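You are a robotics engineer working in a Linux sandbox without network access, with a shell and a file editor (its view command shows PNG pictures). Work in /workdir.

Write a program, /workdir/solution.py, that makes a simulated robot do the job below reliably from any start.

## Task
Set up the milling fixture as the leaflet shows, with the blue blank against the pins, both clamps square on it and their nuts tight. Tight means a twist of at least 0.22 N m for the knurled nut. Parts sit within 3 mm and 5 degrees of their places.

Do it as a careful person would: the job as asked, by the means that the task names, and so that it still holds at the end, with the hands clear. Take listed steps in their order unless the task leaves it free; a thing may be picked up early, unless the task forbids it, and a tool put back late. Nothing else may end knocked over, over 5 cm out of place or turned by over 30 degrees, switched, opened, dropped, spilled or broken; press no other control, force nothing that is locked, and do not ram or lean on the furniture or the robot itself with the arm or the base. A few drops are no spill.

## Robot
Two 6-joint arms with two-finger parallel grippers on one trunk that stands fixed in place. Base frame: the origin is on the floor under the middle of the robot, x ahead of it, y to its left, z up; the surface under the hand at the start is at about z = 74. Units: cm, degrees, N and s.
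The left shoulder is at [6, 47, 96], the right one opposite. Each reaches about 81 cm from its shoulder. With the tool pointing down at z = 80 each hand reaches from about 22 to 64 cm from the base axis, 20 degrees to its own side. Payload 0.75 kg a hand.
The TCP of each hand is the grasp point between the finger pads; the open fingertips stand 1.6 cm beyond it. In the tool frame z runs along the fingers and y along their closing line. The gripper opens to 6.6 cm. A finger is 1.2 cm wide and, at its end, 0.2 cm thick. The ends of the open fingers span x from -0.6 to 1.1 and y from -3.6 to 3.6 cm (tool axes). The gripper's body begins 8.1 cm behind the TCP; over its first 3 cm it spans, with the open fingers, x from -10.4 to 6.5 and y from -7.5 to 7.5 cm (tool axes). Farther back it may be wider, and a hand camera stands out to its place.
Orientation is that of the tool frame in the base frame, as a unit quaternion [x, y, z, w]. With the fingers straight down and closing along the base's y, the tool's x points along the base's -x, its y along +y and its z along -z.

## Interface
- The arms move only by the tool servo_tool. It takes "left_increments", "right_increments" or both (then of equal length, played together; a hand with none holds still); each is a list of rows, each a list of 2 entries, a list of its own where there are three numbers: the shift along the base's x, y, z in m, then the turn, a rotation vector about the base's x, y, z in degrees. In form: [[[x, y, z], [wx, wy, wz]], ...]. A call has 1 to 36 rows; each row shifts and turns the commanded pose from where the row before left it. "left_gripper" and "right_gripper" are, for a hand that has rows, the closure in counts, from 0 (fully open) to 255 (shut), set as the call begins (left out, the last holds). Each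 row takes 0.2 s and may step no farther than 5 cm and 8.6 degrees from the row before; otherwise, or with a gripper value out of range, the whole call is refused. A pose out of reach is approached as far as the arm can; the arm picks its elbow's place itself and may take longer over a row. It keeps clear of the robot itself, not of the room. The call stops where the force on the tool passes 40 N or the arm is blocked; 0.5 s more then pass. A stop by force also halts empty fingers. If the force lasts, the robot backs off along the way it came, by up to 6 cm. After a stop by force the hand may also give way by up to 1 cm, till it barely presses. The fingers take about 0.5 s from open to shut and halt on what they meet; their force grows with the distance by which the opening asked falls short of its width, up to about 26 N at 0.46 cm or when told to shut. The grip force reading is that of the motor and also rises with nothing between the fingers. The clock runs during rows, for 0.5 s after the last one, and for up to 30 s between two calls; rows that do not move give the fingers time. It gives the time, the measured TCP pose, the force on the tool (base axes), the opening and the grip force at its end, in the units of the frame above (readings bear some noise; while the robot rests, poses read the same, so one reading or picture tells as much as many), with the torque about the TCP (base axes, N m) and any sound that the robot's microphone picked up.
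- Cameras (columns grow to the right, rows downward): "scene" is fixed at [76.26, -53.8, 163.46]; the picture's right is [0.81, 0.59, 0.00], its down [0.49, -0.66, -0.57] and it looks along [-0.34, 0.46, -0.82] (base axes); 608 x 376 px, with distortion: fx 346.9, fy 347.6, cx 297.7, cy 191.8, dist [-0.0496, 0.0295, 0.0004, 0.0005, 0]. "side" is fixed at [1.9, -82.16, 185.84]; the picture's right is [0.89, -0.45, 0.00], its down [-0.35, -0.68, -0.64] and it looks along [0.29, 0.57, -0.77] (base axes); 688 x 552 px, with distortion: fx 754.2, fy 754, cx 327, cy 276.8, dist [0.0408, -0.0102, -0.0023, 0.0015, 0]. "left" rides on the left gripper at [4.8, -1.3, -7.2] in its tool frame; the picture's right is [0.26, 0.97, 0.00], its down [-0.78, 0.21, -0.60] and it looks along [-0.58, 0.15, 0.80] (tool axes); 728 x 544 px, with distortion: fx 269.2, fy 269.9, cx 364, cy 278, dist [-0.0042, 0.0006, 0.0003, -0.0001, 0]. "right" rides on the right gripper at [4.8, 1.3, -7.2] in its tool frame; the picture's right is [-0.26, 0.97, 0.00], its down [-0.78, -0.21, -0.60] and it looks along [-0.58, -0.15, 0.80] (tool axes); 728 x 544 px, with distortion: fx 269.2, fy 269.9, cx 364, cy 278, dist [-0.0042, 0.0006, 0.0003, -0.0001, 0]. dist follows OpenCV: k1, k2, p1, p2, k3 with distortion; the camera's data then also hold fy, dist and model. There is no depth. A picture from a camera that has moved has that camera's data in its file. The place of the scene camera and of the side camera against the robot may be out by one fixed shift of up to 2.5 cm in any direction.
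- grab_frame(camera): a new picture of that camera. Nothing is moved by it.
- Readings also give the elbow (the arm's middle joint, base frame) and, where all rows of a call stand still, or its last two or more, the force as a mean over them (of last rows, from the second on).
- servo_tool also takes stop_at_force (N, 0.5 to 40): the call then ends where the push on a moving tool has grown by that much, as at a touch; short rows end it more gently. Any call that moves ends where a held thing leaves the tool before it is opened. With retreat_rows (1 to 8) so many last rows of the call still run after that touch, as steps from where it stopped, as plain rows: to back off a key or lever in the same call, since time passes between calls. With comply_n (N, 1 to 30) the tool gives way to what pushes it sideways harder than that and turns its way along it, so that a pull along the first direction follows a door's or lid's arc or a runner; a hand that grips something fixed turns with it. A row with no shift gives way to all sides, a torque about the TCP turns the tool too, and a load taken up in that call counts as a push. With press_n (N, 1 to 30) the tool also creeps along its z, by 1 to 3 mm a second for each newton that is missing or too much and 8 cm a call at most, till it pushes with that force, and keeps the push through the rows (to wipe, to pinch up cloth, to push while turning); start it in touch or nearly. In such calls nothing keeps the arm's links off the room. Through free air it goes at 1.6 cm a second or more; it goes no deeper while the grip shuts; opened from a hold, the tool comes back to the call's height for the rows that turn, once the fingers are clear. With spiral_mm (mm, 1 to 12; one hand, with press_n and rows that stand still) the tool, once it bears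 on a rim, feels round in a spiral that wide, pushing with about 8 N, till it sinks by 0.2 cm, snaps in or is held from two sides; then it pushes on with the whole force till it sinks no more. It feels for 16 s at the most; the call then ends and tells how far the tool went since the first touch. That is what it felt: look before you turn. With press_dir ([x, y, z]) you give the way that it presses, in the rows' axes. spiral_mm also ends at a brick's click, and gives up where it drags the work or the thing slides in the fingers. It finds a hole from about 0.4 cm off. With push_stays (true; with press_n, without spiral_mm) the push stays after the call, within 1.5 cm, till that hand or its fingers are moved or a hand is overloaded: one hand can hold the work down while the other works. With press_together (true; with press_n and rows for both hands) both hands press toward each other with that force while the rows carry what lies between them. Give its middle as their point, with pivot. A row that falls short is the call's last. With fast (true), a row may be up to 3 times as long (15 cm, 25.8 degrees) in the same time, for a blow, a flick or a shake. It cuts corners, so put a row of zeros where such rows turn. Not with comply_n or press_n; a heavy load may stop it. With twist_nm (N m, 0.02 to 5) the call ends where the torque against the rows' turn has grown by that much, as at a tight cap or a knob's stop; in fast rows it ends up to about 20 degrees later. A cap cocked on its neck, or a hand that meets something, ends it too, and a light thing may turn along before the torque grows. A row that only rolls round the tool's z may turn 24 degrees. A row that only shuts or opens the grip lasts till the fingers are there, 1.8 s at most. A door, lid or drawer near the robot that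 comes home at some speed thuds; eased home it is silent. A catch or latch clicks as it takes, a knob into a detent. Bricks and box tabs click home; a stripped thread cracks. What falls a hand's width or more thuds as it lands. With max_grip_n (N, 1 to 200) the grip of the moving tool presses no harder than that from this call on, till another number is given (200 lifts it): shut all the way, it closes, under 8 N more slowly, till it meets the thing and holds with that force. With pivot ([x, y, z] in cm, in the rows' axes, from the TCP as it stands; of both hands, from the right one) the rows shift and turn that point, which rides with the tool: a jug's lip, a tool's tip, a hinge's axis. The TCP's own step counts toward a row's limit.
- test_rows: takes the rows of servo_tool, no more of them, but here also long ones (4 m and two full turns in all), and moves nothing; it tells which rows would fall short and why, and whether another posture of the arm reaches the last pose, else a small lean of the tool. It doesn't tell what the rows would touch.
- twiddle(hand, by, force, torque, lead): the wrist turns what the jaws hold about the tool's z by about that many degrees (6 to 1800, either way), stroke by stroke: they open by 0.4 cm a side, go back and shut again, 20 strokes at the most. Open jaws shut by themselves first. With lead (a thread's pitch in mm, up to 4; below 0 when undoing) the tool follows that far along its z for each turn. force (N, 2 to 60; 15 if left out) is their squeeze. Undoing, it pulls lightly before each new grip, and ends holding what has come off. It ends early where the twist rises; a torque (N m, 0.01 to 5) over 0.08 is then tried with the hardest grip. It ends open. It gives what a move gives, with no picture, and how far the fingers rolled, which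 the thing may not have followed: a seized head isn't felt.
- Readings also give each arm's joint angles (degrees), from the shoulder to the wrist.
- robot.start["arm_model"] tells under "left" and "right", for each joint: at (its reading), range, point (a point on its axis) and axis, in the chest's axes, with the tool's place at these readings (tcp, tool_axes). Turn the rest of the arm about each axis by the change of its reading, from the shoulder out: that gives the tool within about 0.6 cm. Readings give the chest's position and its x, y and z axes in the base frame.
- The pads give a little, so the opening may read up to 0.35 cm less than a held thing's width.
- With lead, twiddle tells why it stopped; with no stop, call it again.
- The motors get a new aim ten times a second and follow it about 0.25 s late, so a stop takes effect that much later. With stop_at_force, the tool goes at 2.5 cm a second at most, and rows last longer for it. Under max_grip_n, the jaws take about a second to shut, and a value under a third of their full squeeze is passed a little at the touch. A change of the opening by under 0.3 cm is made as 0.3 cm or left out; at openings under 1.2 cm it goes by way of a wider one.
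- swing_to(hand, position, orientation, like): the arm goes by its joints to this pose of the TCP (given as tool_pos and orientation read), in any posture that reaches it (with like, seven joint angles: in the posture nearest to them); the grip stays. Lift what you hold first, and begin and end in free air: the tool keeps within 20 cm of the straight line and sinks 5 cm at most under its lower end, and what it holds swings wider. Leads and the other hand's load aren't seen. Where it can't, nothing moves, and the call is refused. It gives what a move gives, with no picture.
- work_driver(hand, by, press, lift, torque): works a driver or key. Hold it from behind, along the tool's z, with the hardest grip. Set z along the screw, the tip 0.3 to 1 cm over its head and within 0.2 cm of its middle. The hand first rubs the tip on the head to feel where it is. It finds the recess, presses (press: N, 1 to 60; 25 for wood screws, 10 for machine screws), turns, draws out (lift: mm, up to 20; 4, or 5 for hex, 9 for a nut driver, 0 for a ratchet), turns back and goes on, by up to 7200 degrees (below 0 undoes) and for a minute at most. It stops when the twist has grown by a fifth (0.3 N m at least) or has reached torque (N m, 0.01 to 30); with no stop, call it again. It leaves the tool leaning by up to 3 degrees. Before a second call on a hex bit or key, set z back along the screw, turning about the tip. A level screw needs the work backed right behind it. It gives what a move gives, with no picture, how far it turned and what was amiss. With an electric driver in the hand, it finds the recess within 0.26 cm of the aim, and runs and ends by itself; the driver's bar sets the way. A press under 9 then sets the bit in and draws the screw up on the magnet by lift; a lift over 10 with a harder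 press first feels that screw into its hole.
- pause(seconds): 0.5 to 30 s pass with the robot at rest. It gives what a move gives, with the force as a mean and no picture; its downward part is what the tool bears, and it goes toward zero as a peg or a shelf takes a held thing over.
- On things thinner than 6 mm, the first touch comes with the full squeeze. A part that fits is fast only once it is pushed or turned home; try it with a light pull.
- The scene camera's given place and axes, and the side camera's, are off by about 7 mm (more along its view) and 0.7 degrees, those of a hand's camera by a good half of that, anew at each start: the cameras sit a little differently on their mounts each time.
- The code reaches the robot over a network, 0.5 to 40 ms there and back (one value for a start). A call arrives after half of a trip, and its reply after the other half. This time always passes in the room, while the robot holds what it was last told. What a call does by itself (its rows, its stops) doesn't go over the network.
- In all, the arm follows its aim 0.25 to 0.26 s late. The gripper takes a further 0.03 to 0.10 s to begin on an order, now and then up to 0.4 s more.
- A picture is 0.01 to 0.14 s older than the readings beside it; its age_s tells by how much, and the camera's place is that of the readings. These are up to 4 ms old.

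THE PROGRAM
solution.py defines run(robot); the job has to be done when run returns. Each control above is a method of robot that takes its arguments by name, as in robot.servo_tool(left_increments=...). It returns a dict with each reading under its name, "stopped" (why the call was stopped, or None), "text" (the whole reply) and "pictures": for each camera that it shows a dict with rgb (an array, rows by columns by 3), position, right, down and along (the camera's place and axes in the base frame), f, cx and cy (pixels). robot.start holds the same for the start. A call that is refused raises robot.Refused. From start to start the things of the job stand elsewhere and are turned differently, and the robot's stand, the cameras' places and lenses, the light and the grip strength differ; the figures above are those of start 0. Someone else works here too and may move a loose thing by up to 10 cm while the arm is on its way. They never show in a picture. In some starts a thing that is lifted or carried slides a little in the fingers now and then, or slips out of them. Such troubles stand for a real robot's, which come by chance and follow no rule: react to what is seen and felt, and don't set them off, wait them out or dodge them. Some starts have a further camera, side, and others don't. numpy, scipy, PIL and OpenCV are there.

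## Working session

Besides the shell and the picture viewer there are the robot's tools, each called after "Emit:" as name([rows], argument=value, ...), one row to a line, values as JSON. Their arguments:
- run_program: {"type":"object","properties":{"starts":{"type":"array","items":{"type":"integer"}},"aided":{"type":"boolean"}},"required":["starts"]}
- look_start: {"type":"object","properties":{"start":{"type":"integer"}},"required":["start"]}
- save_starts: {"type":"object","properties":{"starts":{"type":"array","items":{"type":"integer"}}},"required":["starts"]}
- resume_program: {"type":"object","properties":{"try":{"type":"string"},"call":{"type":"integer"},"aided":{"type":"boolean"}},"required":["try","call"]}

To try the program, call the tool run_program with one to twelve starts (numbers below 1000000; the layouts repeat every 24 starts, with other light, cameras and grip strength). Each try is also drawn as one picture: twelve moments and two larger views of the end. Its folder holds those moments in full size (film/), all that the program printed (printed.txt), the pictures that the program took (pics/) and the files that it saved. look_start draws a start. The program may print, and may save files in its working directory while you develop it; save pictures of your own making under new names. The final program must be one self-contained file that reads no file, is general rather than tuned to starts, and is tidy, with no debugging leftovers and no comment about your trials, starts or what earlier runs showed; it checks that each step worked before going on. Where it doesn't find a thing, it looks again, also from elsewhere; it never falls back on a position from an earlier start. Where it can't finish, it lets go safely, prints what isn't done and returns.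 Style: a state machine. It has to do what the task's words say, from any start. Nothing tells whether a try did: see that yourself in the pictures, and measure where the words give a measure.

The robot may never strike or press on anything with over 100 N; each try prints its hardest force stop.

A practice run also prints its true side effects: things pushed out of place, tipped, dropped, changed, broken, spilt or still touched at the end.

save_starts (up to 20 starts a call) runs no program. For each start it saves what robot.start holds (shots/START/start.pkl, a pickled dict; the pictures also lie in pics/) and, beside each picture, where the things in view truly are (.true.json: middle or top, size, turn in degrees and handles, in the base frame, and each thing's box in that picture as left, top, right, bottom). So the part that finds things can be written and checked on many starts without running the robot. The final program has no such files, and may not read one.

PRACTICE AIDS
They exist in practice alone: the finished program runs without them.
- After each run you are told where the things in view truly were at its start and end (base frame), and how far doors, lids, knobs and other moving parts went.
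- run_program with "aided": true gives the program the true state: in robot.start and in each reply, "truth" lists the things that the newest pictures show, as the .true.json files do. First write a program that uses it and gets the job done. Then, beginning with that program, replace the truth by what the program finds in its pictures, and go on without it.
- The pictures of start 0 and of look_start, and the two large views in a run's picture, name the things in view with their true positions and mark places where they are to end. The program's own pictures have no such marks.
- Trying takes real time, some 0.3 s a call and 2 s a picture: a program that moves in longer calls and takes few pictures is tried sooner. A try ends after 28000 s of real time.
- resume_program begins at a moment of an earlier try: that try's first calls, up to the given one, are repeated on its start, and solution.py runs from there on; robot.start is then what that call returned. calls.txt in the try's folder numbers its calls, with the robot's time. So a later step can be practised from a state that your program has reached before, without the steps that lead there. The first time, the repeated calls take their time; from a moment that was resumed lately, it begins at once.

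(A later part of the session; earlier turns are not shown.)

```bash
cd /workdir; cat src/50_plan.py
```

```text
# ---------------------------------------------------------------- planning

# The gripper keeps clear of the robot's deck on the far side of this plane.
DECK_NORMAL, DECK_DISTANCE = np.array([0.866, 0, 0.5]), 65.0


@dataclass(eq=False)
class Hold:
    """A way to hold a part: its pose in the tool's frame.

    A rough hold, aslant or end to end, only serves to lift a lying peg to a better spot; it gives the span it needs.
    """
    pose: np.ndarray
    cost: float
    lying: bool = False
    span: float = 0.0


@dataclass
class Carry:
    """One arm's way with a part: the tool's pose where it takes it and where it leaves it."""
    cost: float
    arm: Arm
    hold: Hold
    pick: np.ndarray
    opening: float
    place: Place
    drop: np.ndarray
    leaving: float


def holding(point, heading, lean, depth):
    """The part's pose in a tool that pinches a point of it, with the fingers' lowest corner so far below that."""
    corner = np.array([0.38 + 0.55 * np.sign(lean) * min(1, abs(lean) / (10 * DEG)), 0, 1.6])
    down = np.array([np.sin(lean), 0, np.cos(lean)])
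    pinch = np.array([0.38, 0, corner[2] - (depth - (corner[0] - 0.38) * down[0]) / down[2]])
    return frame(pinch) @ inverse(tool_frame(point, heading, lean))


@functools.cache
def holds_of(kind):
    holds = []
    for degrees in (0, 10, 18, 25, 30, 35, 40, 45, 50, -10, -18, -25, -30, -35, -40, -45, -50):
        lean = degrees * DEG
        cost = 0.6 * (degrees / 40) ** 2 + 0.008 * max(0, abs(degrees) - 40) ** 2 + 0.8 * (degrees < 0)
        if kind == "blank":
            holds += [Hold(holding([0, y, 0.8], np.pi / 2, lean, 0.6), cost + 2 * abs(y)) for y in (0, -1, 1)]
        elif kind == "clamp":
            holds += [Hold(holding([x, 0, 0.8], heading, lean, 0.6), cost + 0.6 * abs(x - 1.4))
                      for x in (1.4, 0, 3) for heading in (0, np.pi)]
        elif kind == "washer":
            holds.append(Hold(holding([0, 0, 0.2], 0, lean, 0.45), cost))
            if abs(degrees) < 20:
                holds.append(Hold(holding([0, 0, 0.25], 0, lean, 0.24), cost + 2))
        elif kind == "nut":
            holds.append(Hold(holding([0, 0, 1.15], 0, lean, 0.7), cost))
        else:
            length, lying = HEIGHTS[kind], frame(rotation=rot_y(np.pi / 2))
            height = min(length - 0.4, 2.5)
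            holds.append(Hold(holding([0, 0, height], 0, lean, 0.7), cost))
            ways = [(height, heading, 0.0) for heading in (0, 180) if degrees % 10 == 0 or abs(degrees) == 45]
            if abs(degrees) in (0, 25, 35, 45):
                ways += [(height, heading, 2.7) for heading in (40, 140, 220, 320)]
                ways += [(length / 2, heading, length) for heading in (90, 270)]
            holds += [Hold(holding([along, 0, 0], heading * DEG, lean, 0.56) @ lying, cost + (7 if span else 1), True, span)
                      for along, heading, span in ways]
    return holds


def turns_of(kind):
    """The turns about its own z under which a part is the same."""
    step = {"blank": 180, "clamp": 360}.get(kind, 15)
    return [frame(rotation=rot_z(angle)) for angle in np.arange(0, 360, step) * DEG]


def strain(arm, tool):
    """How awkward a pose is for an arm: 0 when easy, more where it has failed before, infinite when out of reach."""
    q = arm.solve(tool)
    if q is None:
        return np.inf
    spare = np.minimum(q - JOINT_LOW, JOINT_HIGH - q) / DEG
    over_deck = carry(chain(arm.shoulder, q)[0], [-3, 0, -8]) @ DECK_NORMAL - DECK_DISTANCE
    if over_deck < 0:
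        return np.inf
    limits = 2 * (np.maximum(1 - np.r_[spare, over_deck] / [20, 10, 20, 30, 20, 25, 2], 0) ** 2).sum()
    failures = sum(np.all(np.abs(twist(other, tool)) < np.repeat([1.5, 12 * DEG], 3)) for other in arm.failed)
    return float(limits + 0.05 * q[5] ** 2 + 3 * failures)


def crowding(around, bench, tool, opening):
    """The cost of having the hand near other things as it comes down to a pose; infinite where it would touch."""
    fingers = np.vstack([carry(pose, shape.corners) for shape, pose in fingers_at(tool, opening)])
    if carry(tool, PALM.corners)[:, 2].min() < bench + 0.4 or fingers[:, 2].min() < bench - 0.05:
        return np.inf
    gap = around.hand_gap(tool, opening)
    if gap > 0.05:
        gap = min(gap, around.hand_gap(shifted(tool, 1.5 * UP), opening))
    return 5 * max(0, 1 - gap / 0.8) ** 2 if gap > 0.05 else np.inf


class Stance:
    """The best ways for the hands to have one part at one pose."""

    def __init__(self, world, part, pose, spares):
        self.kind, self.pose, self.spares = part.kind, pose, spares
        self.bench = min(world.bench, carry(pose, part.shape.corners)[:, 2].min())
        self.around = Surroundings(world.bodies(part), pose[:3, 3])
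        self.found = {}

    def best(self, arm, hold):
        """The cost, the tool's pose and the fingers' opening."""
        if (arm, hold) not in self.found:
            tools = [self.pose @ turn @ inverse(hold.pose) for turn in turns_of(self.kind)]
            tools = [tool for tool in tools if abs(tool[2, 1]) < 0.1 and tool[2, 2] < -0.62]
            best = (np.inf, None, None)
            for cost, tool in sorted(((strain(arm, tool), tool) for tool in tools), key=lambda pair: pair[0]):
                if cost < best[0] and arm.solve(shifted(tool, 4 * UP), 3 * DEG) is not None:
                    for spare, extra in self.spares:
                        opening = (hold.span or WIDTHS[self.kind]) + 2 * spare
                        if cost + extra < best[0]:
                            total = cost + extra + crowding(self.around, self.bench, tool, opening)
                            best = min(best, (total, tool, opening), key=lambda way: way[0])
            self.found[arm, hold] = best
        return self.found[arm, hold]


TAKING, LEAVING = ((0.7, 0), (0.45, 0.6), (0.3, 1.5)), ((0.55, 0), (0.35, 0.3))
RELAY_COST = 4.0


def ranked(stance, arms):
    """Each arm and hold that is possible in a stance, the cheapest first."""
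    ways = [(stance.best(arm, hold)[0] + hold.cost, arm, hold) for arm in arms for hold in holds_of(stance.kind)]
    return sorted([way for way in ways if way[0] < np.inf], key=lambda way: way[0])


def cheapest(ways, stance):
    """The way that is best when it also has to serve in another stance."""
    best = (np.inf, None, None)
    for cost, arm, hold in ways:
        if cost < best[0]:
            best = min(best, (cost + stance.best(arm, hold)[0], arm, hold), key=lambda way: way[0])
    return best


def central_spots(world, arms):
    """Spots on the bench, those that suit both arms first."""
    spots = [spot for spot in level_grid([42, 0, world.bench], 18, 31, 0.4).reshape(-1, 3) if world.margin(spot) > 4]
    return sorted(spots, key=lambda spot: max(np.linalg.norm(spot - arm.shoulder) for arm in arms))


def relay_places(world, part, arms):
    """Free places that suit both arms, each with the cost of leaving the part there."""
    places = []
    if part.kind in PEGS:
        places = [(0, in_hole(world.plate, hole)) for hole in np.flatnonzero((RINGS == "-") & (HOLES[:, 0] < -2))]
        places = [(cost, place) for cost, place in places if not world.occupied(Thing(part.kind, place.pose))
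                  and np.linalg.norm(place.pose[:3, 3] - part.pose[:3, 3]) > 1]
        if is_upright(part.pose):
            return places
    rest = rests(part.kind)[-1][0]
    turns = np.arange(0, {"blank": 180, "washer": 1, "nut": 1}.get(part.kind, 360), 22.5) * DEG
    used = []
    for spot in central_spots(world, arms):
        if len(used) < 10 and all(np.linalg.norm(spot - other) > 3 for other in used):
            around = Surroundings(world.bodies(part), spot, 12)
            poses = [frame(spot, rot_z(turn)) @ rest for turn in turns]
            poses = [pose for pose in poses if around.gap(part.shape, pose) > 1.5
                     and min(map(world.margin, carry(pose, part.shape.corners))) > 1.5]
            places += [(2 * (part.kind in PEGS), Place(pose)) for pose in poses]
            used += [spot] if poses else []
    return places


def plan_carry(world, arms, part, goal, held=None, direct=True):
    """The next carry on the best way to the goal: straight there, or to a place where the part is taken anew.

    For a part that is in a hand already, held gives the arm and the hold.
    """
    start = Stance(world, part, part.pose, TAKING)
    end = Stance(world, part, shifted(goal.pose, goal.release * UP), LEAVING)
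    firsts = [(0, *held)] if held else ranked(start, arms)
    best, arm, hold = cheapest(firsts if direct else [], end)
    choice = (arm, hold, goal, end)
    if firsts and best > RELAY_COST + firsts[0][0]:
        lasts = ranked(end, arms)
        for extra, place in relay_places(world, part, arms):
            middle = Stance(world, part, place.pose, TAKING)
            cost, arm, hold = cheapest(firsts[:20], middle)
            cost += RELAY_COST + extra
            if cost < best:
                onward = cheapest([way for way in lasts if way[2].lying != is_upright(place.pose)][:12], middle)[0]
                cost += onward if onward < np.inf else 30 if place.entry else 60
            if cost < best:
                best, choice = cost, (arm, hold, place, middle)
    if best == np.inf:
        return None
    arm, hold, place, stance = choice
    return Carry(best, arm, hold, *start.best(arm, hold)[1:], place, *stance.best(arm, hold)[1:])


@dataclass
class Drag:
    """A level stroke with the shut fingertips pressed on a part, and where it should leave the part."""
    cost: float
    arm: Arm
    start: np.ndarray
    stroke: np.ndarray
    result: np.ndarray


def slid(part, point, stroke):
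    """The poses through which a flat part trails when a point of it is moved."""
    poses, count = [part.pose], int(np.linalg.norm(stroke) / 0.7) + 1
    for _ in range(count):
        middle = carry(poses[-1], part.shape.middle)
        across = np.cross(UP, carry(poses[-1], point) - middle)
        turn = across @ stroke / count / (part.shape.radius ** 2 + across @ across)
        poses.append(moved(poses[-1], np.r_[stroke / count - turn * across, turn * UP], middle))
    return poses


def drag_start(world, arm, around, contact, stroke):
    """The cost and the tool's pose for shut fingertips on a point, clear for a stroke."""
    best = (np.inf, None)
    for lean in (0, 15, 25, 32, 37, 42):
        tool = tool_frame(contact, arm.bearing(contact), lean * DEG)
        tool = shifted(tool, contact - carry(tool, FINGERTIP + [0.5 if lean else 0, 0, 0.3]))
        poses = [shifted(tool, share * stroke) for share in (-0.05, 0.5, 1)]
        cost = np.mean([strain(arm, pose) for pose in poses])
        if cost < best[0]:
            cost += np.mean([crowding(around, world.bench, pose, 0) for pose in poses])
            best = min(best, (cost, tool), key=lambda way: way[0])
    return best


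def plan_drag(world, arms, part):
    """A drag that brings a far or hemmed-in blank or clamp to where it can be picked up; or None."""
    arm = min(arms, key=lambda arm: np.linalg.norm(arm.shoulder - part.middle))
    inward = unit((arm.shoulder - part.middle) * [1, 1, 0])
    around = Surroundings(world.bodies(part), part.middle)
    points = box([0], (-6.2, 0, 6.2), [1.2]) if part.kind == "blank" else box((1.4, 4.3), [0], [1.2])
    least, best = min(0.5, around.gap(part.shape, shifted(part.pose, 0.1 * UP))), None
    for point, swerve, length in itertools.product(points, (0, 35, -35, 70, -70), (3, 6, 9)):
        stroke = rot_z(swerve * DEG) @ inward * length
        cost, start = drag_start(world, arm, around, carry(part.pose, point), stroke)
        if cost + 0.15 * length >= (best.cost if best else np.inf):
            continue
        poses = slid(part, point, stroke)
        gap = min(around.gap(part.shape, shifted(pose, 0.1 * UP)) for pose in poses[1:])
        if gap >= least and min(map(world.margin, carry(poses[-1], part.shape.corners))) > 3:
            picks = ranked(Stance(world, part, poses[-1], TAKING), [arm])
            cost += (picks[0][0] if picks else 20 - length * np.cos(swerve * DEG)) + 0.15 * length + 2 * max(0, 1.5 - gap)
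            if best is None or cost < best.cost:
                best = Drag(cost, arm, start, stroke, poses[-1])
    return best
```

```bash
cd /workdir; cat src/55_handle.py src/57_screw.py
```

```text
# ---------------------------------------------------------------- handling

HOVER = 3.2
ROUTES = ((13.5, 0), (16, 0), (14, 6), (18, 6), (16, 13), (21, 13))


class Hand:
    """An arm at work in the world, and the part that it holds."""

    def __init__(self, arm, world):
        self.arm, self.world = arm, world
        self.part = self.grasp = None
        self.span = 0.0

    @property
    def held_pose(self):
        return self.arm.pose @ self.grasp

    def clearance(self, path):
        """The least gap between the hand, with what it holds, and everything else."""
        tools = [self.arm.pose_at(q) for q in path]
        around = Surroundings(self.world.bodies(self.part), tools[0][:3, 3], np.inf)
        gaps = [around.hand_gap(tool, self.arm.width) for tool in tools]
        if self.part:
            gaps += [around.gap(self.part.shape, tool @ self.grasp) for tool in tools]
        return min(*gaps, *[tool[2, 3] - self.world.bench - 9 for tool in tools])

    def travel(self, goal, **options):
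        """Go up, over everything and down to a pose."""
        arm, routes = self.arm, []
        arm.trim = np.zeros(3)
        for height, back in ROUTES:
            height += self.world.bench
            corners = [arm.raised(arm.pose, height), arm.raised(arm.pose, height, back),
                       arm.raised(goal, height, back), arm.raised(goal, height), goal]
            path, last, gap = [arm.q], arm.pose, 0
            for leg, corner in enumerate(corners):
                if leg in (2, 4) or np.abs(twist(last, corner)).max() > 0.3:
                    rows = arm.way(path[-1], corner, 4.0 if leg == 2 else 3.0, leg != 2)
                    gap = self.clearance(rows) if leg == 2 else gap
                    path, last = path + rows, corner
            routes.append((gap, path[1:]))
            if gap > 1.6:
                break
        arm.follow(max(routes, key=lambda route: route[0])[1], **options)

    def lift(self, height):
        arm = self.arm
        arm.line(arm.raised(arm.pose, min(arm.pose[2, 3] + height, self.world.bench + 17)), free=False)

    def park(self):
        parked = posted(self.arm, PARKED)
        if np.linalg.norm(self.arm.pose[:3, 3] - parked[:3, 3]) > 3:
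            self.travel(parked)

    def look(self, target):
        """A picture; where it shows the plate, the arm's place is corrected by it near a target point."""
        view = self.arm.look()
        if np.linalg.norm(target - self.world.plate[:3, 3]) < 14:
            found = sight_plate(view, self.world.plate, view.pose, 7, (0.15, 0.3 * DEG))
            if found is not None:
                self.arm.trim = self.arm.trim + carry(found[0] @ inverse(view.pose), target) - target
        return self.arm.place(view)

    def take(self, part, tool, span):
        """Go down round a part and grip it."""
        arm = self.arm
        arm.line(tool, 1.0)
        arm.settle(tool, 0.13)
        arm.grip(0)
        self.part, self.grasp, self.span = part, inverse(arm.pose) @ part.pose, span
        if not span:
            self.grasp[1, 3] -= carry(self.grasp, part.shape.middle)[1]
        if not self.holds():
            raise Trouble(f"the fingers missed the {part.kind}")
        arm.load = MASSES.get(part.kind, 0.02)

    def holds(self):
        if self.part is None:
            return False
        return self.arm.width > 0.5 if self.span else -0.45 < self.arm.width - WIDTHS[self.part.kind] < 0.25

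    def let_go(self, opening):
        self.arm.grip(opening)
        self.part, self.arm.load = None, 0.0

    def measure_grasp(self, view):
        """See how the part sits between the fingers."""
        if not self.holds():
            raise Trouble(f"the {self.part.kind} has left the fingers")
        if self.span:
            return
        shape, bodies = self.part.shape, self.world.bodies(self.part)
        axes, pinch = np.kron(np.eye(2), view.tool[:3, :3].T), carry(view.tool, FINGERTIP)
        sliding = axes[[0, 2, 4]] * np.array([0.4, 0.4, 9 * DEG])[:, None]
        seating = axes * np.array([0.3, 0.06, 0.3, 1 * DEG, 5 * DEG, 1 * DEG])[:, None]
        pose, support = fit_shape(shape, view.tool @ self.grasp, [view], sliding, seating, bodies, pinch)
        if support < 0.4:
            start = search(shape, view.tool @ self.grasp, [view], 3 * sliding, bodies, pinch)
            far, far_support = fit_shape(shape, start, [view], sliding, seating, bodies, pinch)
            if far_support > support + 0.12 and shape.distance(carry(inverse(far), pinch)) < 0.3:
                pose, support = far, far_support
        if support < 0.2:
            raise Trouble(f"the {self.part.kind} is not seen between the fingers")
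        self.grasp = inverse(view.tool) @ pose

    def tool_for(self, pose, like):
        """The tool's pose, near a given one, that brings the held part to a pose."""
        now = inverse(pose) @ like @ self.grasp
        turn = np.arctan2(now[1, 0] - now[0, 1], now[0, 0] + now[1, 1])
        if self.part.kind in PERIODS:
            turn -= wrap(turn, PERIODS[self.part.kind])
        return pose @ frame(rotation=rot_z(turn)) @ inverse(self.grasp)

    def bring(self, pose, pace=0.8, free=False):
        self.arm.line(self.tool_for(pose, self.arm.pose), pace, free=free)

    def align(self, pose):
        """Look, and correct the held part's pose in free air."""
        self.measure_grasp(self.look(pose[:3, 3]))
        tool = self.tool_for(pose, self.arm.pose)
        if np.abs(twist(self.arm.pose, tool) / np.repeat([0.3, 2 * DEG], 3)).max() > 1:
            self.arm.line(tool, 0.8)
        self.arm.settle(tool, [0.07, 0.07, 0.25])

    def above(self, place):
        return self.held_pose[2, 3] - place.pose[2, 3]

    def enter(self, place):
        """Get the held part into its hole or over its stud: by aim, and failing that by feel."""
        kind, over = self.part.kind, shifted(place.pose, (place.entry + 0.8) * UP)
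        for attempt in range(4):
            self.align(over)
            self.bring(shifted(place.pose, (place.entry - 0.55) * UP), 0.5)
            if not self.has_entered(place, 0.25) and (attempt > 1 or kind == "washer"):
                self.arm.press(5, spiral_mm=4)
            if self.has_entered(place, 0.25):
                self.measure_grasp(self.look(place.pose[:3, 3]))
                off = np.linalg.norm((self.held_pose - place.pose)[:2, 3])
                if off < 0.13 if kind == "nut" else off < 0.5 and self.has_entered(place, 0.15) and self.sinks(place):
                    return
            self.arm.line(shifted(self.arm.pose, (place.entry + 0.8 - self.above(place)) * UP), free=False)
        raise Trouble(f"the {kind} did not go in")

    def has_entered(self, place, depth):
        """Whether the held part is in by some depth; a nut is only to rest on its stud's end."""
        return self.part.kind == "nut" or self.above(place) < place.entry - depth

    def sinks(self, place):
        """Lower a part that has entered to the height at which it is let go; tells whether it gets there."""
        low = place.release + 0.35 if place.release else place.entry
        if self.above(place) > low:
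            self.bring(shifted(place.pose, place.release * UP))
        if self.above(place) > low:
            self.arm.press(5, spiral_mm=3)
        return self.above(place) <= low

    def lay(self, pose, exactly):
        """Lower the held part until it bears on what is under it."""
        if exactly:
            self.bring(shifted(pose, 0.4 * UP))
            self.arm.settle(self.tool_for(shifted(pose, 0.4 * UP), self.arm.pose), [0.12, 0.12, 0.4])
        self.arm.load = 0.0
        self.bring(shifted(pose, -(0.1 if exactly else 0.3) * UP), 0.5)

    def push_home(self, place):
        """Slide the held blank along the side pins until the end pin holds it back."""
        for beyond in (1.0, 1.9):
            aim = place.pose @ frame([-0.32, beyond, -0.1])
            self.bring(aim, 0.5)
            if carry(inverse(aim), self.held_pose[:3, 3])[1] < -0.5:
                break
        self.arm.get_in_step()

    def set_down(self, spots):
        """Lower the held part onto the first free spot that the arm reaches, and let it go."""
        arm, part = self.arm, self.part
        for spot, lean in itertools.product(spots, (0, 25 * DEG)):
            tool = tool_frame(spot, arm.bearing(spot), lean)
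            lowest = min(carry(pose, shape.corners)[:, 2].min()
                         for shape, pose in [(part.shape, tool @ self.grasp), *fingers_at(tool, arm.width)])
            tool = shifted(tool, (spot[2] - lowest) * UP)
            around = Surroundings(self.world.bodies(part), spot)
            if strain(arm, tool) < 2 and min(around.hand_gap(tool, arm.width + 1),
                                             around.gap(part.shape, tool @ self.grasp)) > 1:
                self.travel(shifted(tool, HOVER * UP))
                arm.line(tool, 0.8, free=False)
                break
        part.pose = self.held_pose
        self.let_go(arm.width + 1)
        self.lift(HOVER)

# ---------------------------------------------------------------- screwing

STROKE_STEP, NUT_OPENING, PITCH = 7.5 * DEG, 4.2, 0.125
TIGHT = 0.26  # N m, with a margin over the 0.22 that the job asks for


class Wrench:
    """One arm's hold on a nut, and the longest range of headings through which it turns clockwise about the stud."""

    def __init__(self, world, arm, nut, place, hold):
        self.arm, self.hold = arm, hold
        self.seat, self.height = place.pose[:3, 3], place.entry
        around = Surroundings(world.bodies(nut), self.seat)
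        runs, last = [[]], None
        for heading in arm.bearing(self.seat) - np.arange(-20, 21) * STROKE_STEP:
            q = arm.solve(self.tool(heading), -2 * DEG)
            fine = q is not None and around.hand_gap(self.tool(heading, self.height), NUT_OPENING) > 0.3
            if not fine or (last is not None and np.abs(q - last).max() > 22 * DEG):
                runs.append([])
            if fine:
                runs[-1].append(heading)
            last = q
        self.headings = np.array(max(runs, key=len))

    def tool(self, heading, sink=0.0):
        return frame(self.seat + (self.height - sink) * UP, rot_z(heading)) @ inverse(self.hold)

    @property
    def heading(self):
        bearing = self.arm.bearing(self.seat)
        return bearing + wrap(heading_of(self.arm.pose) - bearing)

    def middle(self, count):
        """So many headings from the middle of the range."""
        return self.headings[max(0, (len(self.headings) - count) // 2):][:count]

    def turn(self, heading, sink=0.0, **options):
        """Turn about the stud to a heading; tells whether the turn went through."""
        count = int(abs(heading - self.heading) / STROKE_STEP) + 1
        path = [self.arm.need(self.tool(step, sink)) for step in np.linspace(self.heading, heading, count + 1)[1:]]
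        try:
            self.arm.follow(path, free=False, **options)
        except Stopped:
            return False
        return True

    def go_back(self, heading):
        self.arm.grip(NUT_OPENING)
        if not self.turn(heading):
            raise Trouble("the open fingers met something by the nut")

    def grip(self, heading):
        self.arm.settle(self.tool(heading), [0.12, 0.12, 0.2])
        self.arm.grip(0)
        if abs(self.arm.width - WIDTHS["nut"]) > 0.4:
            raise Trouble("the fingers missed the nut")

    def short_stroke(self, heading):
        """The torques that the wrist reads over a stroke too short for the nut to work out of the fingers."""
        torques = []
        for step in (8, 16, 24):
            if self.turn(heading - step * DEG):
                torques.append(self.arm.torque)
        return torques or [0.0]

    def pull_up(self):
        """Work the nut tight, till the pads slip on its knurl; gives the highest twist beyond the wrist's friction."""
        starts = self.middle(8)[:4]
        self.go_back(starts[0])
        idle, most = np.mean(self.short_stroke(starts[0])), 0.0
        for count in range(10):
            start = starts[count % len(starts)]
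            self.go_back(start)
            self.grip(start)
            most = max(most, max(self.short_stroke(start)) - idle)
            if (count >= 1 and most < 0.12) or (count >= 4 and most > TIGHT):
                break
        return most
```

```bash
cd /workdir; cat src/60_job.py
```

```text
# ---------------------------------------------------------------- the job

class State(enum.Enum):
    SURVEY = enum.auto()
    CHOOSE = enum.auto()
    SEARCH = enum.auto()
    DRAG = enum.auto()
    PICK = enum.auto()
    PLACE = enum.auto()
    THREAD = enum.auto()
    TIGHTEN = enum.auto()
    CHECK = enum.auto()
    INSPECT = enum.auto()
    RECOVER = enum.auto()
    FINISH = enum.auto()
    DONE = enum.auto()


class Job:
    """The state machine; each state is a method that gives the next state."""

    PATIENCE = 26
    SEEN = 0.36

    def __init__(self, robot):
        self.link = Link(robot)
        self.arms = list(self.link.arms.values())
        self.world = self.hand = self.part = self.plan = self.left_in = self.lost = None
        self.hands, self.steps, self.seated, self.tight, self.phantoms = {}, [], [], [], []
        self.rounds, self.troubles = collections.Counter(), collections.Counter()
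        self.state = State.SURVEY

    def run(self):
        while self.state is not State.DONE:
            if self.state in (State.CHOOSE, State.RECOVER):
                self.rounds[len(self.seated)] += 1
                if self.rounds[len(self.seated)] > self.PATIENCE:
                    self.state = State.FINISH
            try:
                self.state = getattr(self, self.state.name.lower())()
            except Trouble as trouble:
                print(f"{self.state.name.lower()}: {trouble}")
                self.troubles[self.part] += 1
                if self.state in (State.PICK, State.PLACE):
                    self.plan.arm.failed.append(self.plan.pick if self.state is State.PICK else self.plan.drop)
                self.state = State.DONE if self.state is State.FINISH else State.RECOVER

    # ----- helpers

    @property
    def step(self):
        return self.steps[len(self.seated)]

    def loose(self, *kinds):
        return [part for part in self.world.of_kind(*kinds) if part not in self.seated]

    def goal_of(self, part):
        return next(place for kind, place in self.steps[len(self.seated):] if kind == part.kind)

    def use(self, arm):
        """Make one hand the working one, with the other out of its way."""
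        for other in self.hands.values():
            if other.arm is not arm:
                other.park()
        self.hand = self.hands[arm]
        return self.hand

    def believed(self, found):
        """The things found, less those that were twice looked for in vain at the same place; doubtful ones last."""
        def doubts(thing):
            return sum(other.kind == thing.kind and overlap(thing, other) for other in self.phantoms)

        return sorted([thing for thing in found if doubts(thing) < 2], key=doubts)

    def take_stock(self, views, kinds):
        """Find anew the things of some kinds that are not yet in their places."""
        world = self.world
        world.things = [thing for thing in world.things if thing not in self.loose(*kinds)]
        for kind, count in COUNTS.items():
            missing = count - len(world.of_kind(kind))
            if missing and kind in kinds:
                found = find(world, views, kind, np.array([55, 0, world.bench]), (33, 59))
                world.things += self.believed(found)[:missing]

    def views_of(self, spot):
        """Pictures of a spot from three sides."""
        hand, views = self.use(min(self.arms, key=lambda arm: np.linalg.norm(arm.shoulder - spot))), []
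        for swivel in (0, 35, -35):
            heading = hand.arm.bearing(spot) + swivel * DEG
            tool = view_pose(hand.arm, spot, 24, heading, 5 * DEG, self.world.bench + 14)
            if tool is not None:
                hand.travel(tool, **hand.arm.opened(FULL_OPENING))
                views.append(hand.look(spot))
        return views

    def lose(self, part):
        self.lost = part
        self.world.things.remove(part)
        return State.SEARCH

    def look_again(self, part):
        """Fit a resting part in a close picture; gives how it has moved, or None where it is not there."""
        before, view = part.pose, self.hand.look(part.middle)
        if fit_resting(part, [view], self.world.bodies(part), 0.9, min(0.25, 0.8 / part.shape.radius)) > 0.27:
            return part.pose @ inverse(before)
        self.phantoms.append(Thing(part.kind, before))
        return None

    # ----- states

    def survey(self):
        """Calibrate both arms on the plate and look over the bench."""
        survey, views = Survey(self.arms, BENCH), []
        for arm in self.arms:
            arm.swing(posted(arm, PARKED))
        for arm in self.arms:
            views += calibrate(arm, survey) + scan(arm, LOOKOUTS[1:])
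        self.world = World(survey.plate)
        for arm in self.arms:
            arm.wood = wood_colour([arm.place(view) for view in views if view.arm is arm], self.world.bench)
        self.world.outline = bench_outline(self.world, views)
        self.hands = {arm: Hand(arm, self.world) for arm in self.arms}
        self.steps = leaflet_steps(survey.plate)
        self.take_stock(views, COUNTS)
        return State.CHOOSE

    def choose(self):
        """Pick the part for the leaflet's next step, or one that is in its way, and plan how to move it."""
        if len(self.seated) == len(self.steps):
            return State.INSPECT
        kind, place = self.step
        room = [Thing(kind, shifted(place.pose, rise * UP)) for rise in (0, place.entry)]
        parts = [part for part in self.loose(*HEIGHTS) if any(overlap(part, taken) for taken in room)]
        if parts and kind == parts[0].kind == "nut" and on_axis(parts[0], place):
            self.part = parts[0]
            return State.TIGHTEN
        parts = parts or self.loose(kind)
        if not parts:
            return State.SEARCH
        parts.sort(key=lambda part: np.linalg.norm(part.middle - place.pose[:3, 3])
                   + 60 * (part.kind in PEGS and not is_upright(part.pose)) + 50 * (self.troubles[part] // 2))
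        for self.part in parts:
            self.plan = plan_carry(self.world, self.arms, self.part, self.goal_of(self.part), direct=self.part.kind == kind)
            draggable = self.part.kind in PERIODS and self.part.pose[2, 3] < self.world.bench + 0.8
            if draggable and (self.plan is None or self.plan.cost > 14):
                self.plan = plan_drag(self.world, self.arms, self.part) or self.plan
            if self.plan:
                return State.PICK if isinstance(self.plan, Carry) else State.DRAG
        print(f"choose: no hand can get at the {self.part.kind}")
        self.rounds[len(self.seated)] += 4
        self.phantoms.append(Thing(self.part.kind, self.part.pose))
        return self.lose(self.part)

    def search(self):
        """Look for a missing part: first near where it was lost, then all over the bench, then on the plate."""
        world, kind, views, lost, self.lost = self.world, self.step[0], [], self.lost, None
        if lost:
            kind, spot = lost.kind, np.r_[lost.middle[:2], world.bench]
            views = self.views_of(spot)
            found = self.believed(find(world, views, kind, spot, (15, 15))) if views else []
            if found:
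                world.things.append(found[0])
                return State.CHOOSE
        swivel = (15, -15, 0)[self.rounds[len(self.seated)] % 3]
        for arm in self.arms:
            self.use(arm).travel(posted(arm, LOOKOUTS[0]))
            views += scan(arm, LOOKOUTS, swivel)
        self.take_stock(views, ("stand", "board", kind))
        if len(world.of_kind(kind)) < COUNTS[kind]:
            for top in world.of_kind(*TOPS):
                world.things += self.believed(find_on_top(world, self.views_of(top.middle), kind, top))[:1]
                if len(world.of_kind(kind)) == COUNTS[kind]:
                    break
        if not self.loose(kind):
            self.take_stock(views, COUNTS)
        if not self.loose(kind):
            self.rounds[len(self.seated)] += 5
            raise Trouble(f"no {kind} is to be seen")
        return State.CHOOSE

    def drag(self):
        """Draw a part in with the shut fingertips on its top."""
        plan, part = self.plan, self.part
        hand, before = self.use(plan.arm), part.middle
        hand.travel(shifted(plan.start, HOVER * UP), **plan.arm.opened(0))
        change = self.look_again(part)
        if change is None:
            return self.lose(part)
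        if np.linalg.norm(part.middle - before) > 0.8:
            return State.CHOOSE
        plan.arm.line(shifted(plan.start, carry(change, plan.start[:3, 3]) - plan.start[:3, 3]), 1.0, free=False)
        plan.arm.press(6, 1.2 * plan.stroke)
        hand.lift(HOVER)
        part.pose = change @ plan.result
        return self.lose(part)

    def pick(self):
        """Go over the part, see that it is still there, and take it."""
        plan, part = self.plan, self.part
        hand, before = self.use(plan.arm), part.middle
        hand.travel(shifted(plan.pick, HOVER * UP), **plan.arm.opened(plan.opening))
        change = self.look_again(part)
        if change is None:
            return self.lose(part)
        tool = change @ plan.pick
        if np.linalg.norm(part.middle - before) > 0.8 or plan.arm.solve(tool, 3 * DEG) is None:
            return State.CHOOSE
        hand.take(part, tool, plan.hold.span)
        hand.lift(HOVER)
        return State.PLACE

    def place(self):
        """Bring the held part to its place, and let it go there."""
        hand, place, kind = self.hand, self.plan.place, self.part.kind
        self.left_in, final = place, place is self.step[1]
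        aside = place.pose[:3, :3] @ [0.4, -0.6, 0] if final and kind == "blank" else np.zeros(3)
        over = shifted(place.pose, aside + (place.entry + (1.3 if place.entry else 2.3)) * UP)
        hand.travel(hand.tool_for(over, self.plan.drop))
        if place.entry:
            hand.enter(place)
        else:
            hand.align(shifted(over, -0.5 * UP))
        if kind == "nut" and final:
            return State.THREAD
        if not place.release:
            hand.lay(shifted(place.pose, aside), final)
        if aside.any():
            hand.push_home(place)
        self.part.pose = place.pose
        hand.let_go(self.plan.leaving)
        hand.lift(HOVER)
        return State.CHECK

    def thread(self):
        """Start the held nut on its thread."""
        hand, place, nut = self.hand, self.step[1], self.part
        arm, nut.pose = hand.arm, hand.held_pose
        hold = inverse(arm.pose) @ frame(nut.pose[:3, 3], rot_z(heading_of(arm.pose)))
        wrench = Wrench(self.world, arm, nut, place, hold)
        wrench.height = hand.above(place)
        try:
            wrench.turn(max(wrench.heading - 60 * DEG, wrench.headings.min(initial=wrench.heading - 10 * DEG)), 0.15)
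        finally:
            hand.let_go(NUT_OPENING)
        hand.lift(HOVER)
        return State.CHECK

    def tighten(self):
        """Run the nut down its stud, stroke by stroke, and pull it up tight."""
        nut, place = self.part, self.step[1]
        ways = [(Wrench(self.world, arm, nut, place, hold.pose), hold.cost) for arm in self.arms for hold in holds_of("nut")]
        wrench = max(ways, key=lambda way: min(len(way[0].headings), 30) - 6 * way[1])[0]
        if len(wrench.headings) < 5:
            raise Trouble("no hand can turn the nut")
        arm, hand, turned = wrench.arm, self.use(wrench.arm), 0.0
        wrench.height = nut.pose[2, 3] - place.pose[2, 3]
        hand.travel(shifted(wrench.tool(wrench.headings[0]), HOVER * UP), **arm.opened(NUT_OPENING))
        arm.line(wrench.tool(wrench.headings[0]), 1.0)
        try:
            while nut not in self.tight and turned < (3 if wrench.height > 0.62 else 10) * 2 * np.pi:
                low = wrench.height < 0.22
                first, last = wrench.middle(13 if low else 99)[[0, -1]]
                wrench.go_back(first)
                if fit_placed(nut, place, [hand.look(wrench.seat)], self.world.bodies(nut)) > self.SEEN:
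                    wrench.height = nut.pose[2, 3] - place.pose[2, 3]
                wrench.grip(first)
                free = wrench.turn(last, 0.1, twist_nm=0.15 if low else 0.25) and arm.torque < 0.27
                turned += first - last
                wrench.height = max(0.0, wrench.height - PITCH * (first - last) / (2 * np.pi))
                if not free and wrench.pull_up() > TIGHT:
                    self.tight.append(nut)
        finally:
            nut.pose = shifted(place.pose, wrench.height * UP)
            hand.let_go(NUT_OPENING)
        hand.lift(HOVER)
        if nut not in self.tight and wrench.height > 0.62:
            print("tighten: the nut has not caught its thread")
            self.plan = plan_carry(self.world, self.arms, nut, place)
            return State.PICK if self.plan else State.CHOOSE
        self.left_in = place
        return State.CHECK

    def check(self):
        """See whether the part rests where it was put, if need be from more sides."""
        part, place = self.part, self.left_in
        final, spot, bodies = place is self.step[1], place.pose[:3, 3], self.world.bodies(self.part)
        if not final and not place.entry:
            return self.lose(part) if self.look_again(part) is None else State.CHOOSE
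        riding = part.kind == "nut" and part not in self.tight
        seen = fit_placed(part, place, [self.hand.look(spot)], bodies) > self.SEEN
        if not seen or not (riding or sits(part, place)):
            views = self.views_of(spot)
            seen = fit_placed(part, place, views, bodies) > self.SEEN
            seen = seen or (place.release and fit_cocked(part, place, views, bodies) > self.SEEN)
        if not seen:
            print(f"check: the {part.kind} is not where it was put")
            return self.lose(part)
        if not riding:
            if not sits(part, place):
                self.tight = [nut for nut in self.tight if nut is not part]
                raise Trouble(f"the {part.kind} does not sit in its place")
            part.pose = place.pose if place.release else part.pose
            self.seated += [part] if final else []
        return State.CHOOSE

    def inspect(self):
        """See that the blank and the clamps have kept their places while the nuts were tightened."""
        views = self.views_of(self.world.plate[:3, 3] + 2 * UP)
        for part, (kind, place) in zip(self.seated, self.steps):
            if kind in PERIODS:
                if fit_placed(part, place, views, self.world.bodies(part)) < self.SEEN or not sits(part, place, 1.4):
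                    print(f"not done: a {kind} has not kept its place")
        return State.FINISH

    def recover(self):
        """After any trouble: get the hand clear, then go on with the part if it is still held, or look for it."""
        hand = self.hand
        if hand is None:
            return State.CHOOSE if self.steps else State.SURVEY
        part = hand.part
        hand.arm.get_in_step()
        if not hand.holds():
            if part:
                part.pose = hand.held_pose
                hand.let_go(max(hand.arm.width + 1, self.plan.leaving))
            hand.lift(HOVER)
            return self.lose(part) if part else State.CHOOSE
        hand.lift(HOVER)
        if self.troubles[part] % 4:
            hand.measure_grasp(hand.look(hand.held_pose[:3, 3]))
            part.pose = hand.held_pose
            direct = part.kind == self.step[0] and self.troubles[part] % 4 < 3
            held = hand.arm, Hold(hand.grasp, 0, span=hand.span)
            plan = plan_carry(self.world, self.arms, part, self.goal_of(part), held, direct)
            if plan:
                self.plan = plan
                return State.PLACE
        hand.set_down(central_spots(self.world, self.arms))
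        return self.lose(part)

    def finish(self):
        """Put down what is held, take the hands away and tell what is not done."""
        if not self.steps:
            print("not done: the plate was not found, so no part is in its place")
        for kind, _ in self.steps[len(self.seated):]:
            print(f"not done: a {kind} is not in its place")
        for hand in self.hands.values():
            if hand.part:
                hand.set_down(central_spots(self.world, self.arms))
            hand.park()
        return State.DONE


def run(robot):
    Job(robot).run()
```

```bash
cd /workdir; cat dev/hook.py dev/x31.py dev/ld.py dev/build.sh dev/an.py; cat dev/t37.py; ls runs/027_start37 | head -30
```

```text
# ---- development only: logging hooks
def desc(T):
    return f"{T[:3,3].round(2)} h{np.arctan2(-T[0,1],T[1,1])/DEG:.0f} l{np.arctan2(-T[2,0],-T[2,2])/DEG:.0f}"
def wrapfn(owner,name,after=None,before=None):
    f=getattr(owner,name) if owner else globals()[name]
    def g(*a,**k):
        b=before(*a,**k) if before else None
        r=f(*a,**k)
        if after: after(r,b,*a,**k)
        return r
    setattr(owner,name,g) if owner else globals().__setitem__(name,g)
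LAST={}
def hook():
    def st(name):
        f=getattr(Job,name)
        def g(job):
            try:
                if name in('choose','thread','tighten','recover','search','inspect'): save(job)
            except Exception as e: log('SAVE FAILED',e)
            t0=time.process_time()
            try: r=f(job)
            except Trouble as e: log('!!! TROUBLE',name,e); raise
            if name=='choose' and r is State.PICK: p=job.plan; log('=====',len(job.seated),job.part.kind,job.part.middle,p.arm.side,f'cost {p.cost:.1f} open {p.opening:.1f}/{p.leaving:.1f}','pick',desc(p.pick),'drop',desc(p.drop),'' if p.place is job.step[1] else 'RELAY',f'cpu {time.process_time()-t0:.0f}')
            elif name=='choose' and r is State.DRAG: p=job.plan; log('===== DRAG',job.part.kind,job.part.middle,p.arm.side,p.cost,desc(p.start),p.stroke)
            elif name in('survey','search'): log(name,'->',r.name,job.world.plate[:3,3],[(t.kind,*t.middle.round(1).tolist()) for t in job.world.things[3:] if t not in job.seated and (name=='survey' or t.kind==job.step[0])])
            elif name in('recover','finish','drag','tighten','inspect') or r is State.SEARCH: log(name,'->',r.name)
            return r
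        setattr(Job,name,g)
    for s in State:
        if s.name!='DONE': st(s.name.lower())
    wrapfn(Arm,'look',lambda v,b,a:(setattr(v,'n',REC.n),LAST.update(view=v)))
    def la(r,b,job,part):
        v=LAST['view']; s=LAST['support']; t=twist(b,part.pose); log(' see',job.state.name,part.kind,f'{s:.2f}',mm(t[:3]),f'{t[5]/DEG:.1f}','trim',mm(job.hand.arm.trim))
        draw(v,[(part.shape,part.pose)],part.middle,half=70 if part.shape.radius<3 else 200,scale=2.9 if part.shape.radius<3 else 1.015,text=f'{job.state.name} {s:.2f}')
    wrapfn(Job,'look_again',la,lambda job,part:part.pose)
    def fp(r,b,part,place,views,bodies):
        t=twist(place.pose,part.pose); log(' see',f'PLACED{len(views)}',part.kind,f'{r:.2f}',mm(t[:3]),f'{t[5]/DEG:.1f}')
        for v in views[:2]: draw(v,[(part.shape,part.pose)],part.middle,half=70 if part.shape.radius<3 else 200,scale=2.9 if part.shape.radius<3 else 1.015,text=f'placed {r:.2f}')
    wrapfn(None,'fit_placed',fp); wrapfn(None,'fit_cocked',fp)
    wrapfn(None,'find_on_top',lambda r,b,w,v,k,base:log(' NOTE on top',base.kind,[t.middle for t in r],f'cpu {time.process_time()-b:.0f}'),lambda *a:time.process_time())
    wrapfn(None,'fit_shape',lambda r,b,*a,**k:LAST.update(support=r[1],fits=LAST.get('fits',[])[-3:]+[r[1]]))
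    def tn(r,b,w,h,sink=0,**k):
        if k or sink: log(' turn',w.arm.side,f'{b/DEG:.0f}>{h/DEG:.0f} at {w.heading/DEG:.0f} height {w.height:.2f}',w.arm.torque,w.arm.width,mm(((w.arm.pose@w.hold)[:3,3]-w.seat)@w.arm.pose[:3,:3])[:2],'' if r else w.arm.link.reading['stopped'][:60])
    wrapfn(Wrench,'turn',tn,lambda w,*a,**k:w.heading)
    wrapfn(Wrench,'short_stroke',lambda r,b,w,h:log(' short',r,w.arm.width,w.arm.link.reading[w.arm.side+'_gripper_force']))
    wrapfn(Wrench,'pull_up',lambda r,b,w:log(' NOTE pulled up',float(r),desc(w.arm.pose),'arc',len(w.headings)*7.5))
    wrapfn(Hand,'push_home',lambda r,b,h,p:log(' NOTE pushed home',mm((h.held_pose-p.pose)[:3,3])))
    wrapfn(Hand,'set_down',lambda r,b,h,s:log(' NOTE set down',desc(h.arm.pose)))
    f=Hand.measure_grasp
    def mg(h,v):
        b=h.grasp; LAST['fits']=[]
        try: f(h,v)
        finally:
            t=twist(b,h.grasp); s=(LAST['fits'] or [0])[0]; log(' held',f'{s:.2f}',mm(carry(h.grasp@inverse(b),FINGERTIP)-FINGERTIP),(t[3:]/DEG).round(1),'trim',mm(h.arm.trim),'w',h.arm.width,[round(float(x),2) for x in LAST['fits'][1:]] or '')
            sh=h.part.shape; draw(v,[(sh,v.tool@h.grasp)],carry(v.tool,FINGERTIP),half=70 if sh.radius<3 else 200,scale=2.9 if sh.radius<3 else 1.015,text=f'held {s:.2f}')
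    Hand.measure_grasp=mg
    def off(h,pose): return mm((h.held_pose-pose)[:3,3]),(twist(h.tool_for(pose,h.arm.pose),h.arm.pose)[3:]/DEG).round(1),'F',np.array(h.arm.link.reading[h.arm.side+'_force'])
    wrapfn(Hand,'align',lambda r,b,h,p:log(' aligned',*off(h,p)))
    wrapfn(Hand,'bring',lambda r,b,h,p,*a,**k:log(' brought',*off(h,p)))
    wrapfn(Hand,'enter',lambda r,b,h,p:log(' entered',*off(h,p.pose)))
    wrapfn(Hand,'take',lambda r,b,h,p,t,sp:log(' took'+(' NOTE rough' if sp else ''),mm((carry(h.arm.pose,FINGERTIP)-carry(t,FINGERTIP))@t[:3,:3]),'w',h.arm.width))
    wrapfn(Hand,'travel',lambda r,b,h,g,**k:log(' at',mm((h.arm.pose-g)[:3,3])) if np.abs((h.arm.pose-g)[:3,3]).max()>.35 else 0)
    wrapfn(Arm,'press',lambda r,b,a,*x,**k:log(' press',mm((a.pose-b)[:3,3]),a.link.reading['stopped'][:60] if a.link.reading['stopped'] else None),lambda a,*x,**k:a.pose)
def go(job):
    globals()['print']=lambda *a:(log('PRINT',*a),a[0].startswith('not done') and not LAST.get('told') and (LAST.update(told=1),builtins.print(*a)))
    try: job.run()
    except Exception as e: log(traceback.format_exc()); builtins.print('CRASH',repr(e)[:100])
def run(robot):
    global REC
    REC=Rec(robot); hook(); go(Job(REC))
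def run(robot):
    job,c=resume_any(robot,CANDS); DROP=c[2]; hook(); done=set(); tr=Hand.travel; log(c)
    def travel(h,goal,**k):
        if h.part and job.state is State.PLACE and h.part.kind in DROP and h.part.kind not in done and job.plan.place is job.step[1]:
            done.add(h.part.kind); tr(h,shifted(goal,np.array(DROP[h.part.kind])),**k); h.arm.grip(h.arm.width+1.5); h.arm.grip(0); log('NOTE DROPPED',h.part.kind); raise Stopped('dropped on purpose')
        return tr(h,goal,**k)
    Hand.travel=travel; ch=Job.choose
    Job.choose=lambda j:State.DONE if len(j.seated)>=c[3] else ch(j)
    go(job)
import sys,pickle,glob,json; sys.path.insert(0,'/workdir/dev')
import sol as S
from sol import *
np.set_printoptions(precision=2,suppress=True,linewidth=200)
def calls(run):
    f=open(f'/workdir/runs/{run}/calls.pkl','rb'); out=[]
    try:
        while True: out.append(pickle.load(f))
    except EOFError: return out
def getview(path):
    v=View.__new__(View); v.__dict__.update(pickle.load(open(path+'.pkl','rb'))); v.field=None
    if 'fingers' not in v.__dict__: v.fingers=fingers_at(v.tool,v.opening)
    return v
def joint_log(run,side,first=None):
    C=calls(run)
    class R: start=C[0][3] if first is None else first; Refused=KeyError
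    l=Link(R()); a=l.arms[side]; rows=[]
    for name,n,kw,r in C[1:]:
        if name=='swing_to' and kw['hand']==side: a.aim=from_quaternion(kw['position'],kw['orientation'])
        for s,w in kw.get(side+'_increments',[]): a.aim=twisted(a.aim,np.r_[np.array(s)*100,np.array(w)*DEG])
        if 'time' in r:
            l.reading=r; a.update()
            if side+'_increments' in kw: rows.append((n,len(kw[side+'_increments']),joints_at(a.shoulder,a.aim)/DEG,a.q/DEG,a.force))
    return rows

def draw(view,shape,pose,bodies=(),half=60,scale=3.4,centre=None,col=(0,255,0)):
    c=view.project(carry(pose,shape.middle)) if centre is None else np.array(centre,float)
    M=np.array([[scale,0,(half-c[0])*scale],[0,scale,(half-c[1])*scale]]); n=int(2*half*scale)
    im=cv2.warpAffine(view.rgb,M,(n,n),flags=cv2.INTER_CUBIC)
    t=Trace(view,shape,pose,bodies)
    for p in t.pixels@M[:,:2].T+M[:,2]: cv2.circle(im,(int(p[0]*16),int(p[1]*16)),18,col,-1,cv2.LINE_AA,4)
    return im
def sheet(ims,cols,out='/tmp/m.png'):
    ims=list(ims); H=max(i.shape[0] for i in ims);W=max(i.shape[1] for i in ims)
    ims=[cv2.copyMakeBorder(i,0,H-i.shape[0],0,W-i.shape[1],0) for i in ims]
    while len(ims)%cols: ims.append(ims[0]*0)
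    cv2.imwrite(out,np.vstack([np.hstack(ims[i:i+cols]) for i in range(0,len(ims),cols)])[...,::-1])
def label(im,t):
    cv2.putText(im,t,(4,16),0,.5,(0,0,0),3); cv2.putText(im,t,(4,16),0,.5,(255,255,0),1); return im
def picture(run,n,side): 
    return cv2.imread(f'/workdir/runs/{run}/pics/{n:03d}_{side}.png')[...,::-1].copy()
def surveyed(run):
    link,survey,views=S.load(open(sorted(glob.glob(f'/workdir/runs/{run}/state_*.pkz'))[0],'rb').read())
    for side in ('left','right'):
        fs=sorted(glob.glob(f'/workdir/runs/{run}/pics/*_{side}.png'))[1:]
        for v,f in zip([v for v in views if v.arm.side==side],fs): v.rgb=cv2.imread(f)[...,::-1].copy(); v.field=None
    return link,survey,views

def frames(run):
    """call number -> (picture dict with rgb, reading before it)"""
    C=calls(run); fs=sorted(f for f in glob.glob(f'/workdir/runs/{run}/pics/*.png') if not f.split('/')[-1].startswith('000')); out={}; k=0; reading=C[0][3]
    for name,n,kw,r in C[1:]:
        if 'left_tool_pos' in r: reading=r
        if name=='grab_frame': out[n]=(fs[k],r['pictures'][kw['camera']],kw['camera'],reading); k+=1
    return out
def state_before(run,n):
    f=[f for f in sorted(glob.glob(f'/workdir/runs/{run}/state_*.pkz')) if int(f.split('state_')[1][:4])<=n][-1]
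    return S.load(open(f,'rb').read())
def view_at(job,F,n,target=None):
    f,p,side,reading=F[n]; arm=job.link.arms[side]; job.link.reading=reading; arm.update(); arm.trim=np.zeros(3)
    job.link.picture=lambda c:dict(p,rgb=cv2.imread(f)[...,::-1].copy()); sl=time.sleep; time.sleep=lambda t:0
    v=job.hands[arm].look(arm.pose[:3,3] if target is None else target); time.sleep=sl; v.n=n; return v
def wmap(W,arms=(),extra=(),sc=5,text=''):
    im=np.full((75*sc,130*sc,3),255,np.uint8)
    P=lambda p:np.int32(np.c_[(65-p[:,1])*sc,(85-p[:,0])*sc])
    cv2.polylines(im,[P(W.outline.reshape(-1,2))],True,(150,120,60))
    col=dict(button=(0,0,0),pin=(0,160,160),post=(200,150,0),blank=(0,0,255),clamp=(60,60,60),nut=(0,150,0),washer=(200,0,200))
    for t in W.things:
        c=carry(t.pose,t.shape.corners); h=cv2.convexHull(P(c))
        if t.kind in col: cv2.fillConvexPoly(im,h,col[t.kind])
        else: cv2.polylines(im,[h],True,(100,100,100))
        if t.kind in PEGS and not is_upright(t.pose) or t.kind=='clamp': cv2.line(im,*map(tuple,P(carry(t.pose,[[0,0,1.8],[0,0,7]] if t.kind in PEGS else [[0,0,0],[-5,0,0]])).tolist()),(255,0,0))
    for sh,p in extra: cv2.polylines(im,[cv2.convexHull(P(carry(p,sh.corners)))],True,(255,0,0))
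    for a in arms:
        for r in (59,70): cv2.circle(im,tuple(P(a.shoulder[None])[0].tolist()),r*sc,(200,200,200))
    return label(im,text)
#!/bin/bash
# build.sh extra...  -> solution.py
cd /workdir; cat src/*.py "$@" > solution.py; cat src/*.py dev/rec.py dev/t.py > dev/sol.py; python3 -m py_compile solution.py
# an.py run... : anomalies only
import sys,re
for run in sys.argv[1:]:
    print('#####',run); head=None; last=None; rep=0
    for l in open(f'/workdir/runs/{run}/log.txt'):
        l=l.rstrip(); show=False
        if '=====' in l: head=l; show='DRAG' in l
        elif '!!!' in l or 'Traceback' in l or 'Error' in l or 'search ->' in l or 'STOP' in l or 'NOTE' in l or ('PRINT' in l and 'not done' in l) or re.search('PRINT (check: the .* is not|choose|tighten: the nut has)',l): show=True
        else:
            m=re.search(r'(held|see \w+ \w+) (-?[\d.]+) \[([^\]]*)\]',l)
            if m:
                v=[abs(float(x)) for x in m.group(3).split()]; show=float(m.group(2))<.4 or max(v)>3.5
        if show:
            if head and head is not l: print(re.sub(r' open \S+| cpu \d+','',head)[:150]); 
            head=None; print('  ',l[:135])
import sys; sys.path.insert(0,'/workdir/dev')
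from ld import *
run='023_start32'; job=state_before(run,129); F=frames(run); W=job.world; pl=job.step[1]
views=[view_at(job,F,n,pl.pose[:3,3]) for n in F if 130<=n<=137]; part=job.loose('button')[0]; B=W.bodies(part)
R=[]
for a,b,z in itertools.product(range(-36,37,6),range(-36,37,6),(1.0,1.2,1.4)):
    P=frame(pl.pose[:3,3]+1.5*UP,rot(np.array([a,b,0])*DEG))@frame([0,0,z-1.5])
    R.append((support_of(traces_of(part.shape,P,views,B)),a,b,z,P))
R.sort(key=lambda r:-r[0]); print([r[:4] for r in R[:6]])
P,s=refine(part.shape,R[0][4],views,np.diag([.05,.05,.1,.1,.1,0])[:5],B); print(s,carry(P,part.shape.middle)-W.plate[:3,3])
sheet([draw(v,part.shape,P,half=40) for v in views],3)
calls.pkl
calls.txt
dbg_0060_000.jpg
dbg_0124_001.jpg
dbg_0131_002.jpg
dbg_0134_003.jpg
dbg_0138_004.jpg
dbg_0140_005.jpg
dbg_0145_006.jpg
dbg_0148_007.jpg
dbg_0152_008.jpg
film
film.png
log.txt
pics
printed.txt
solution.py
state_0058.pkz
state_0067.pkz
state_0070.pkz
state_0122.pkz
state_0138.pkz
state_0152.pkz
state_0198.pkz
state_0200.pkz
state_0246.pkz
state_0248.pkz
state_0294.pkz
state_0296.pkz
```

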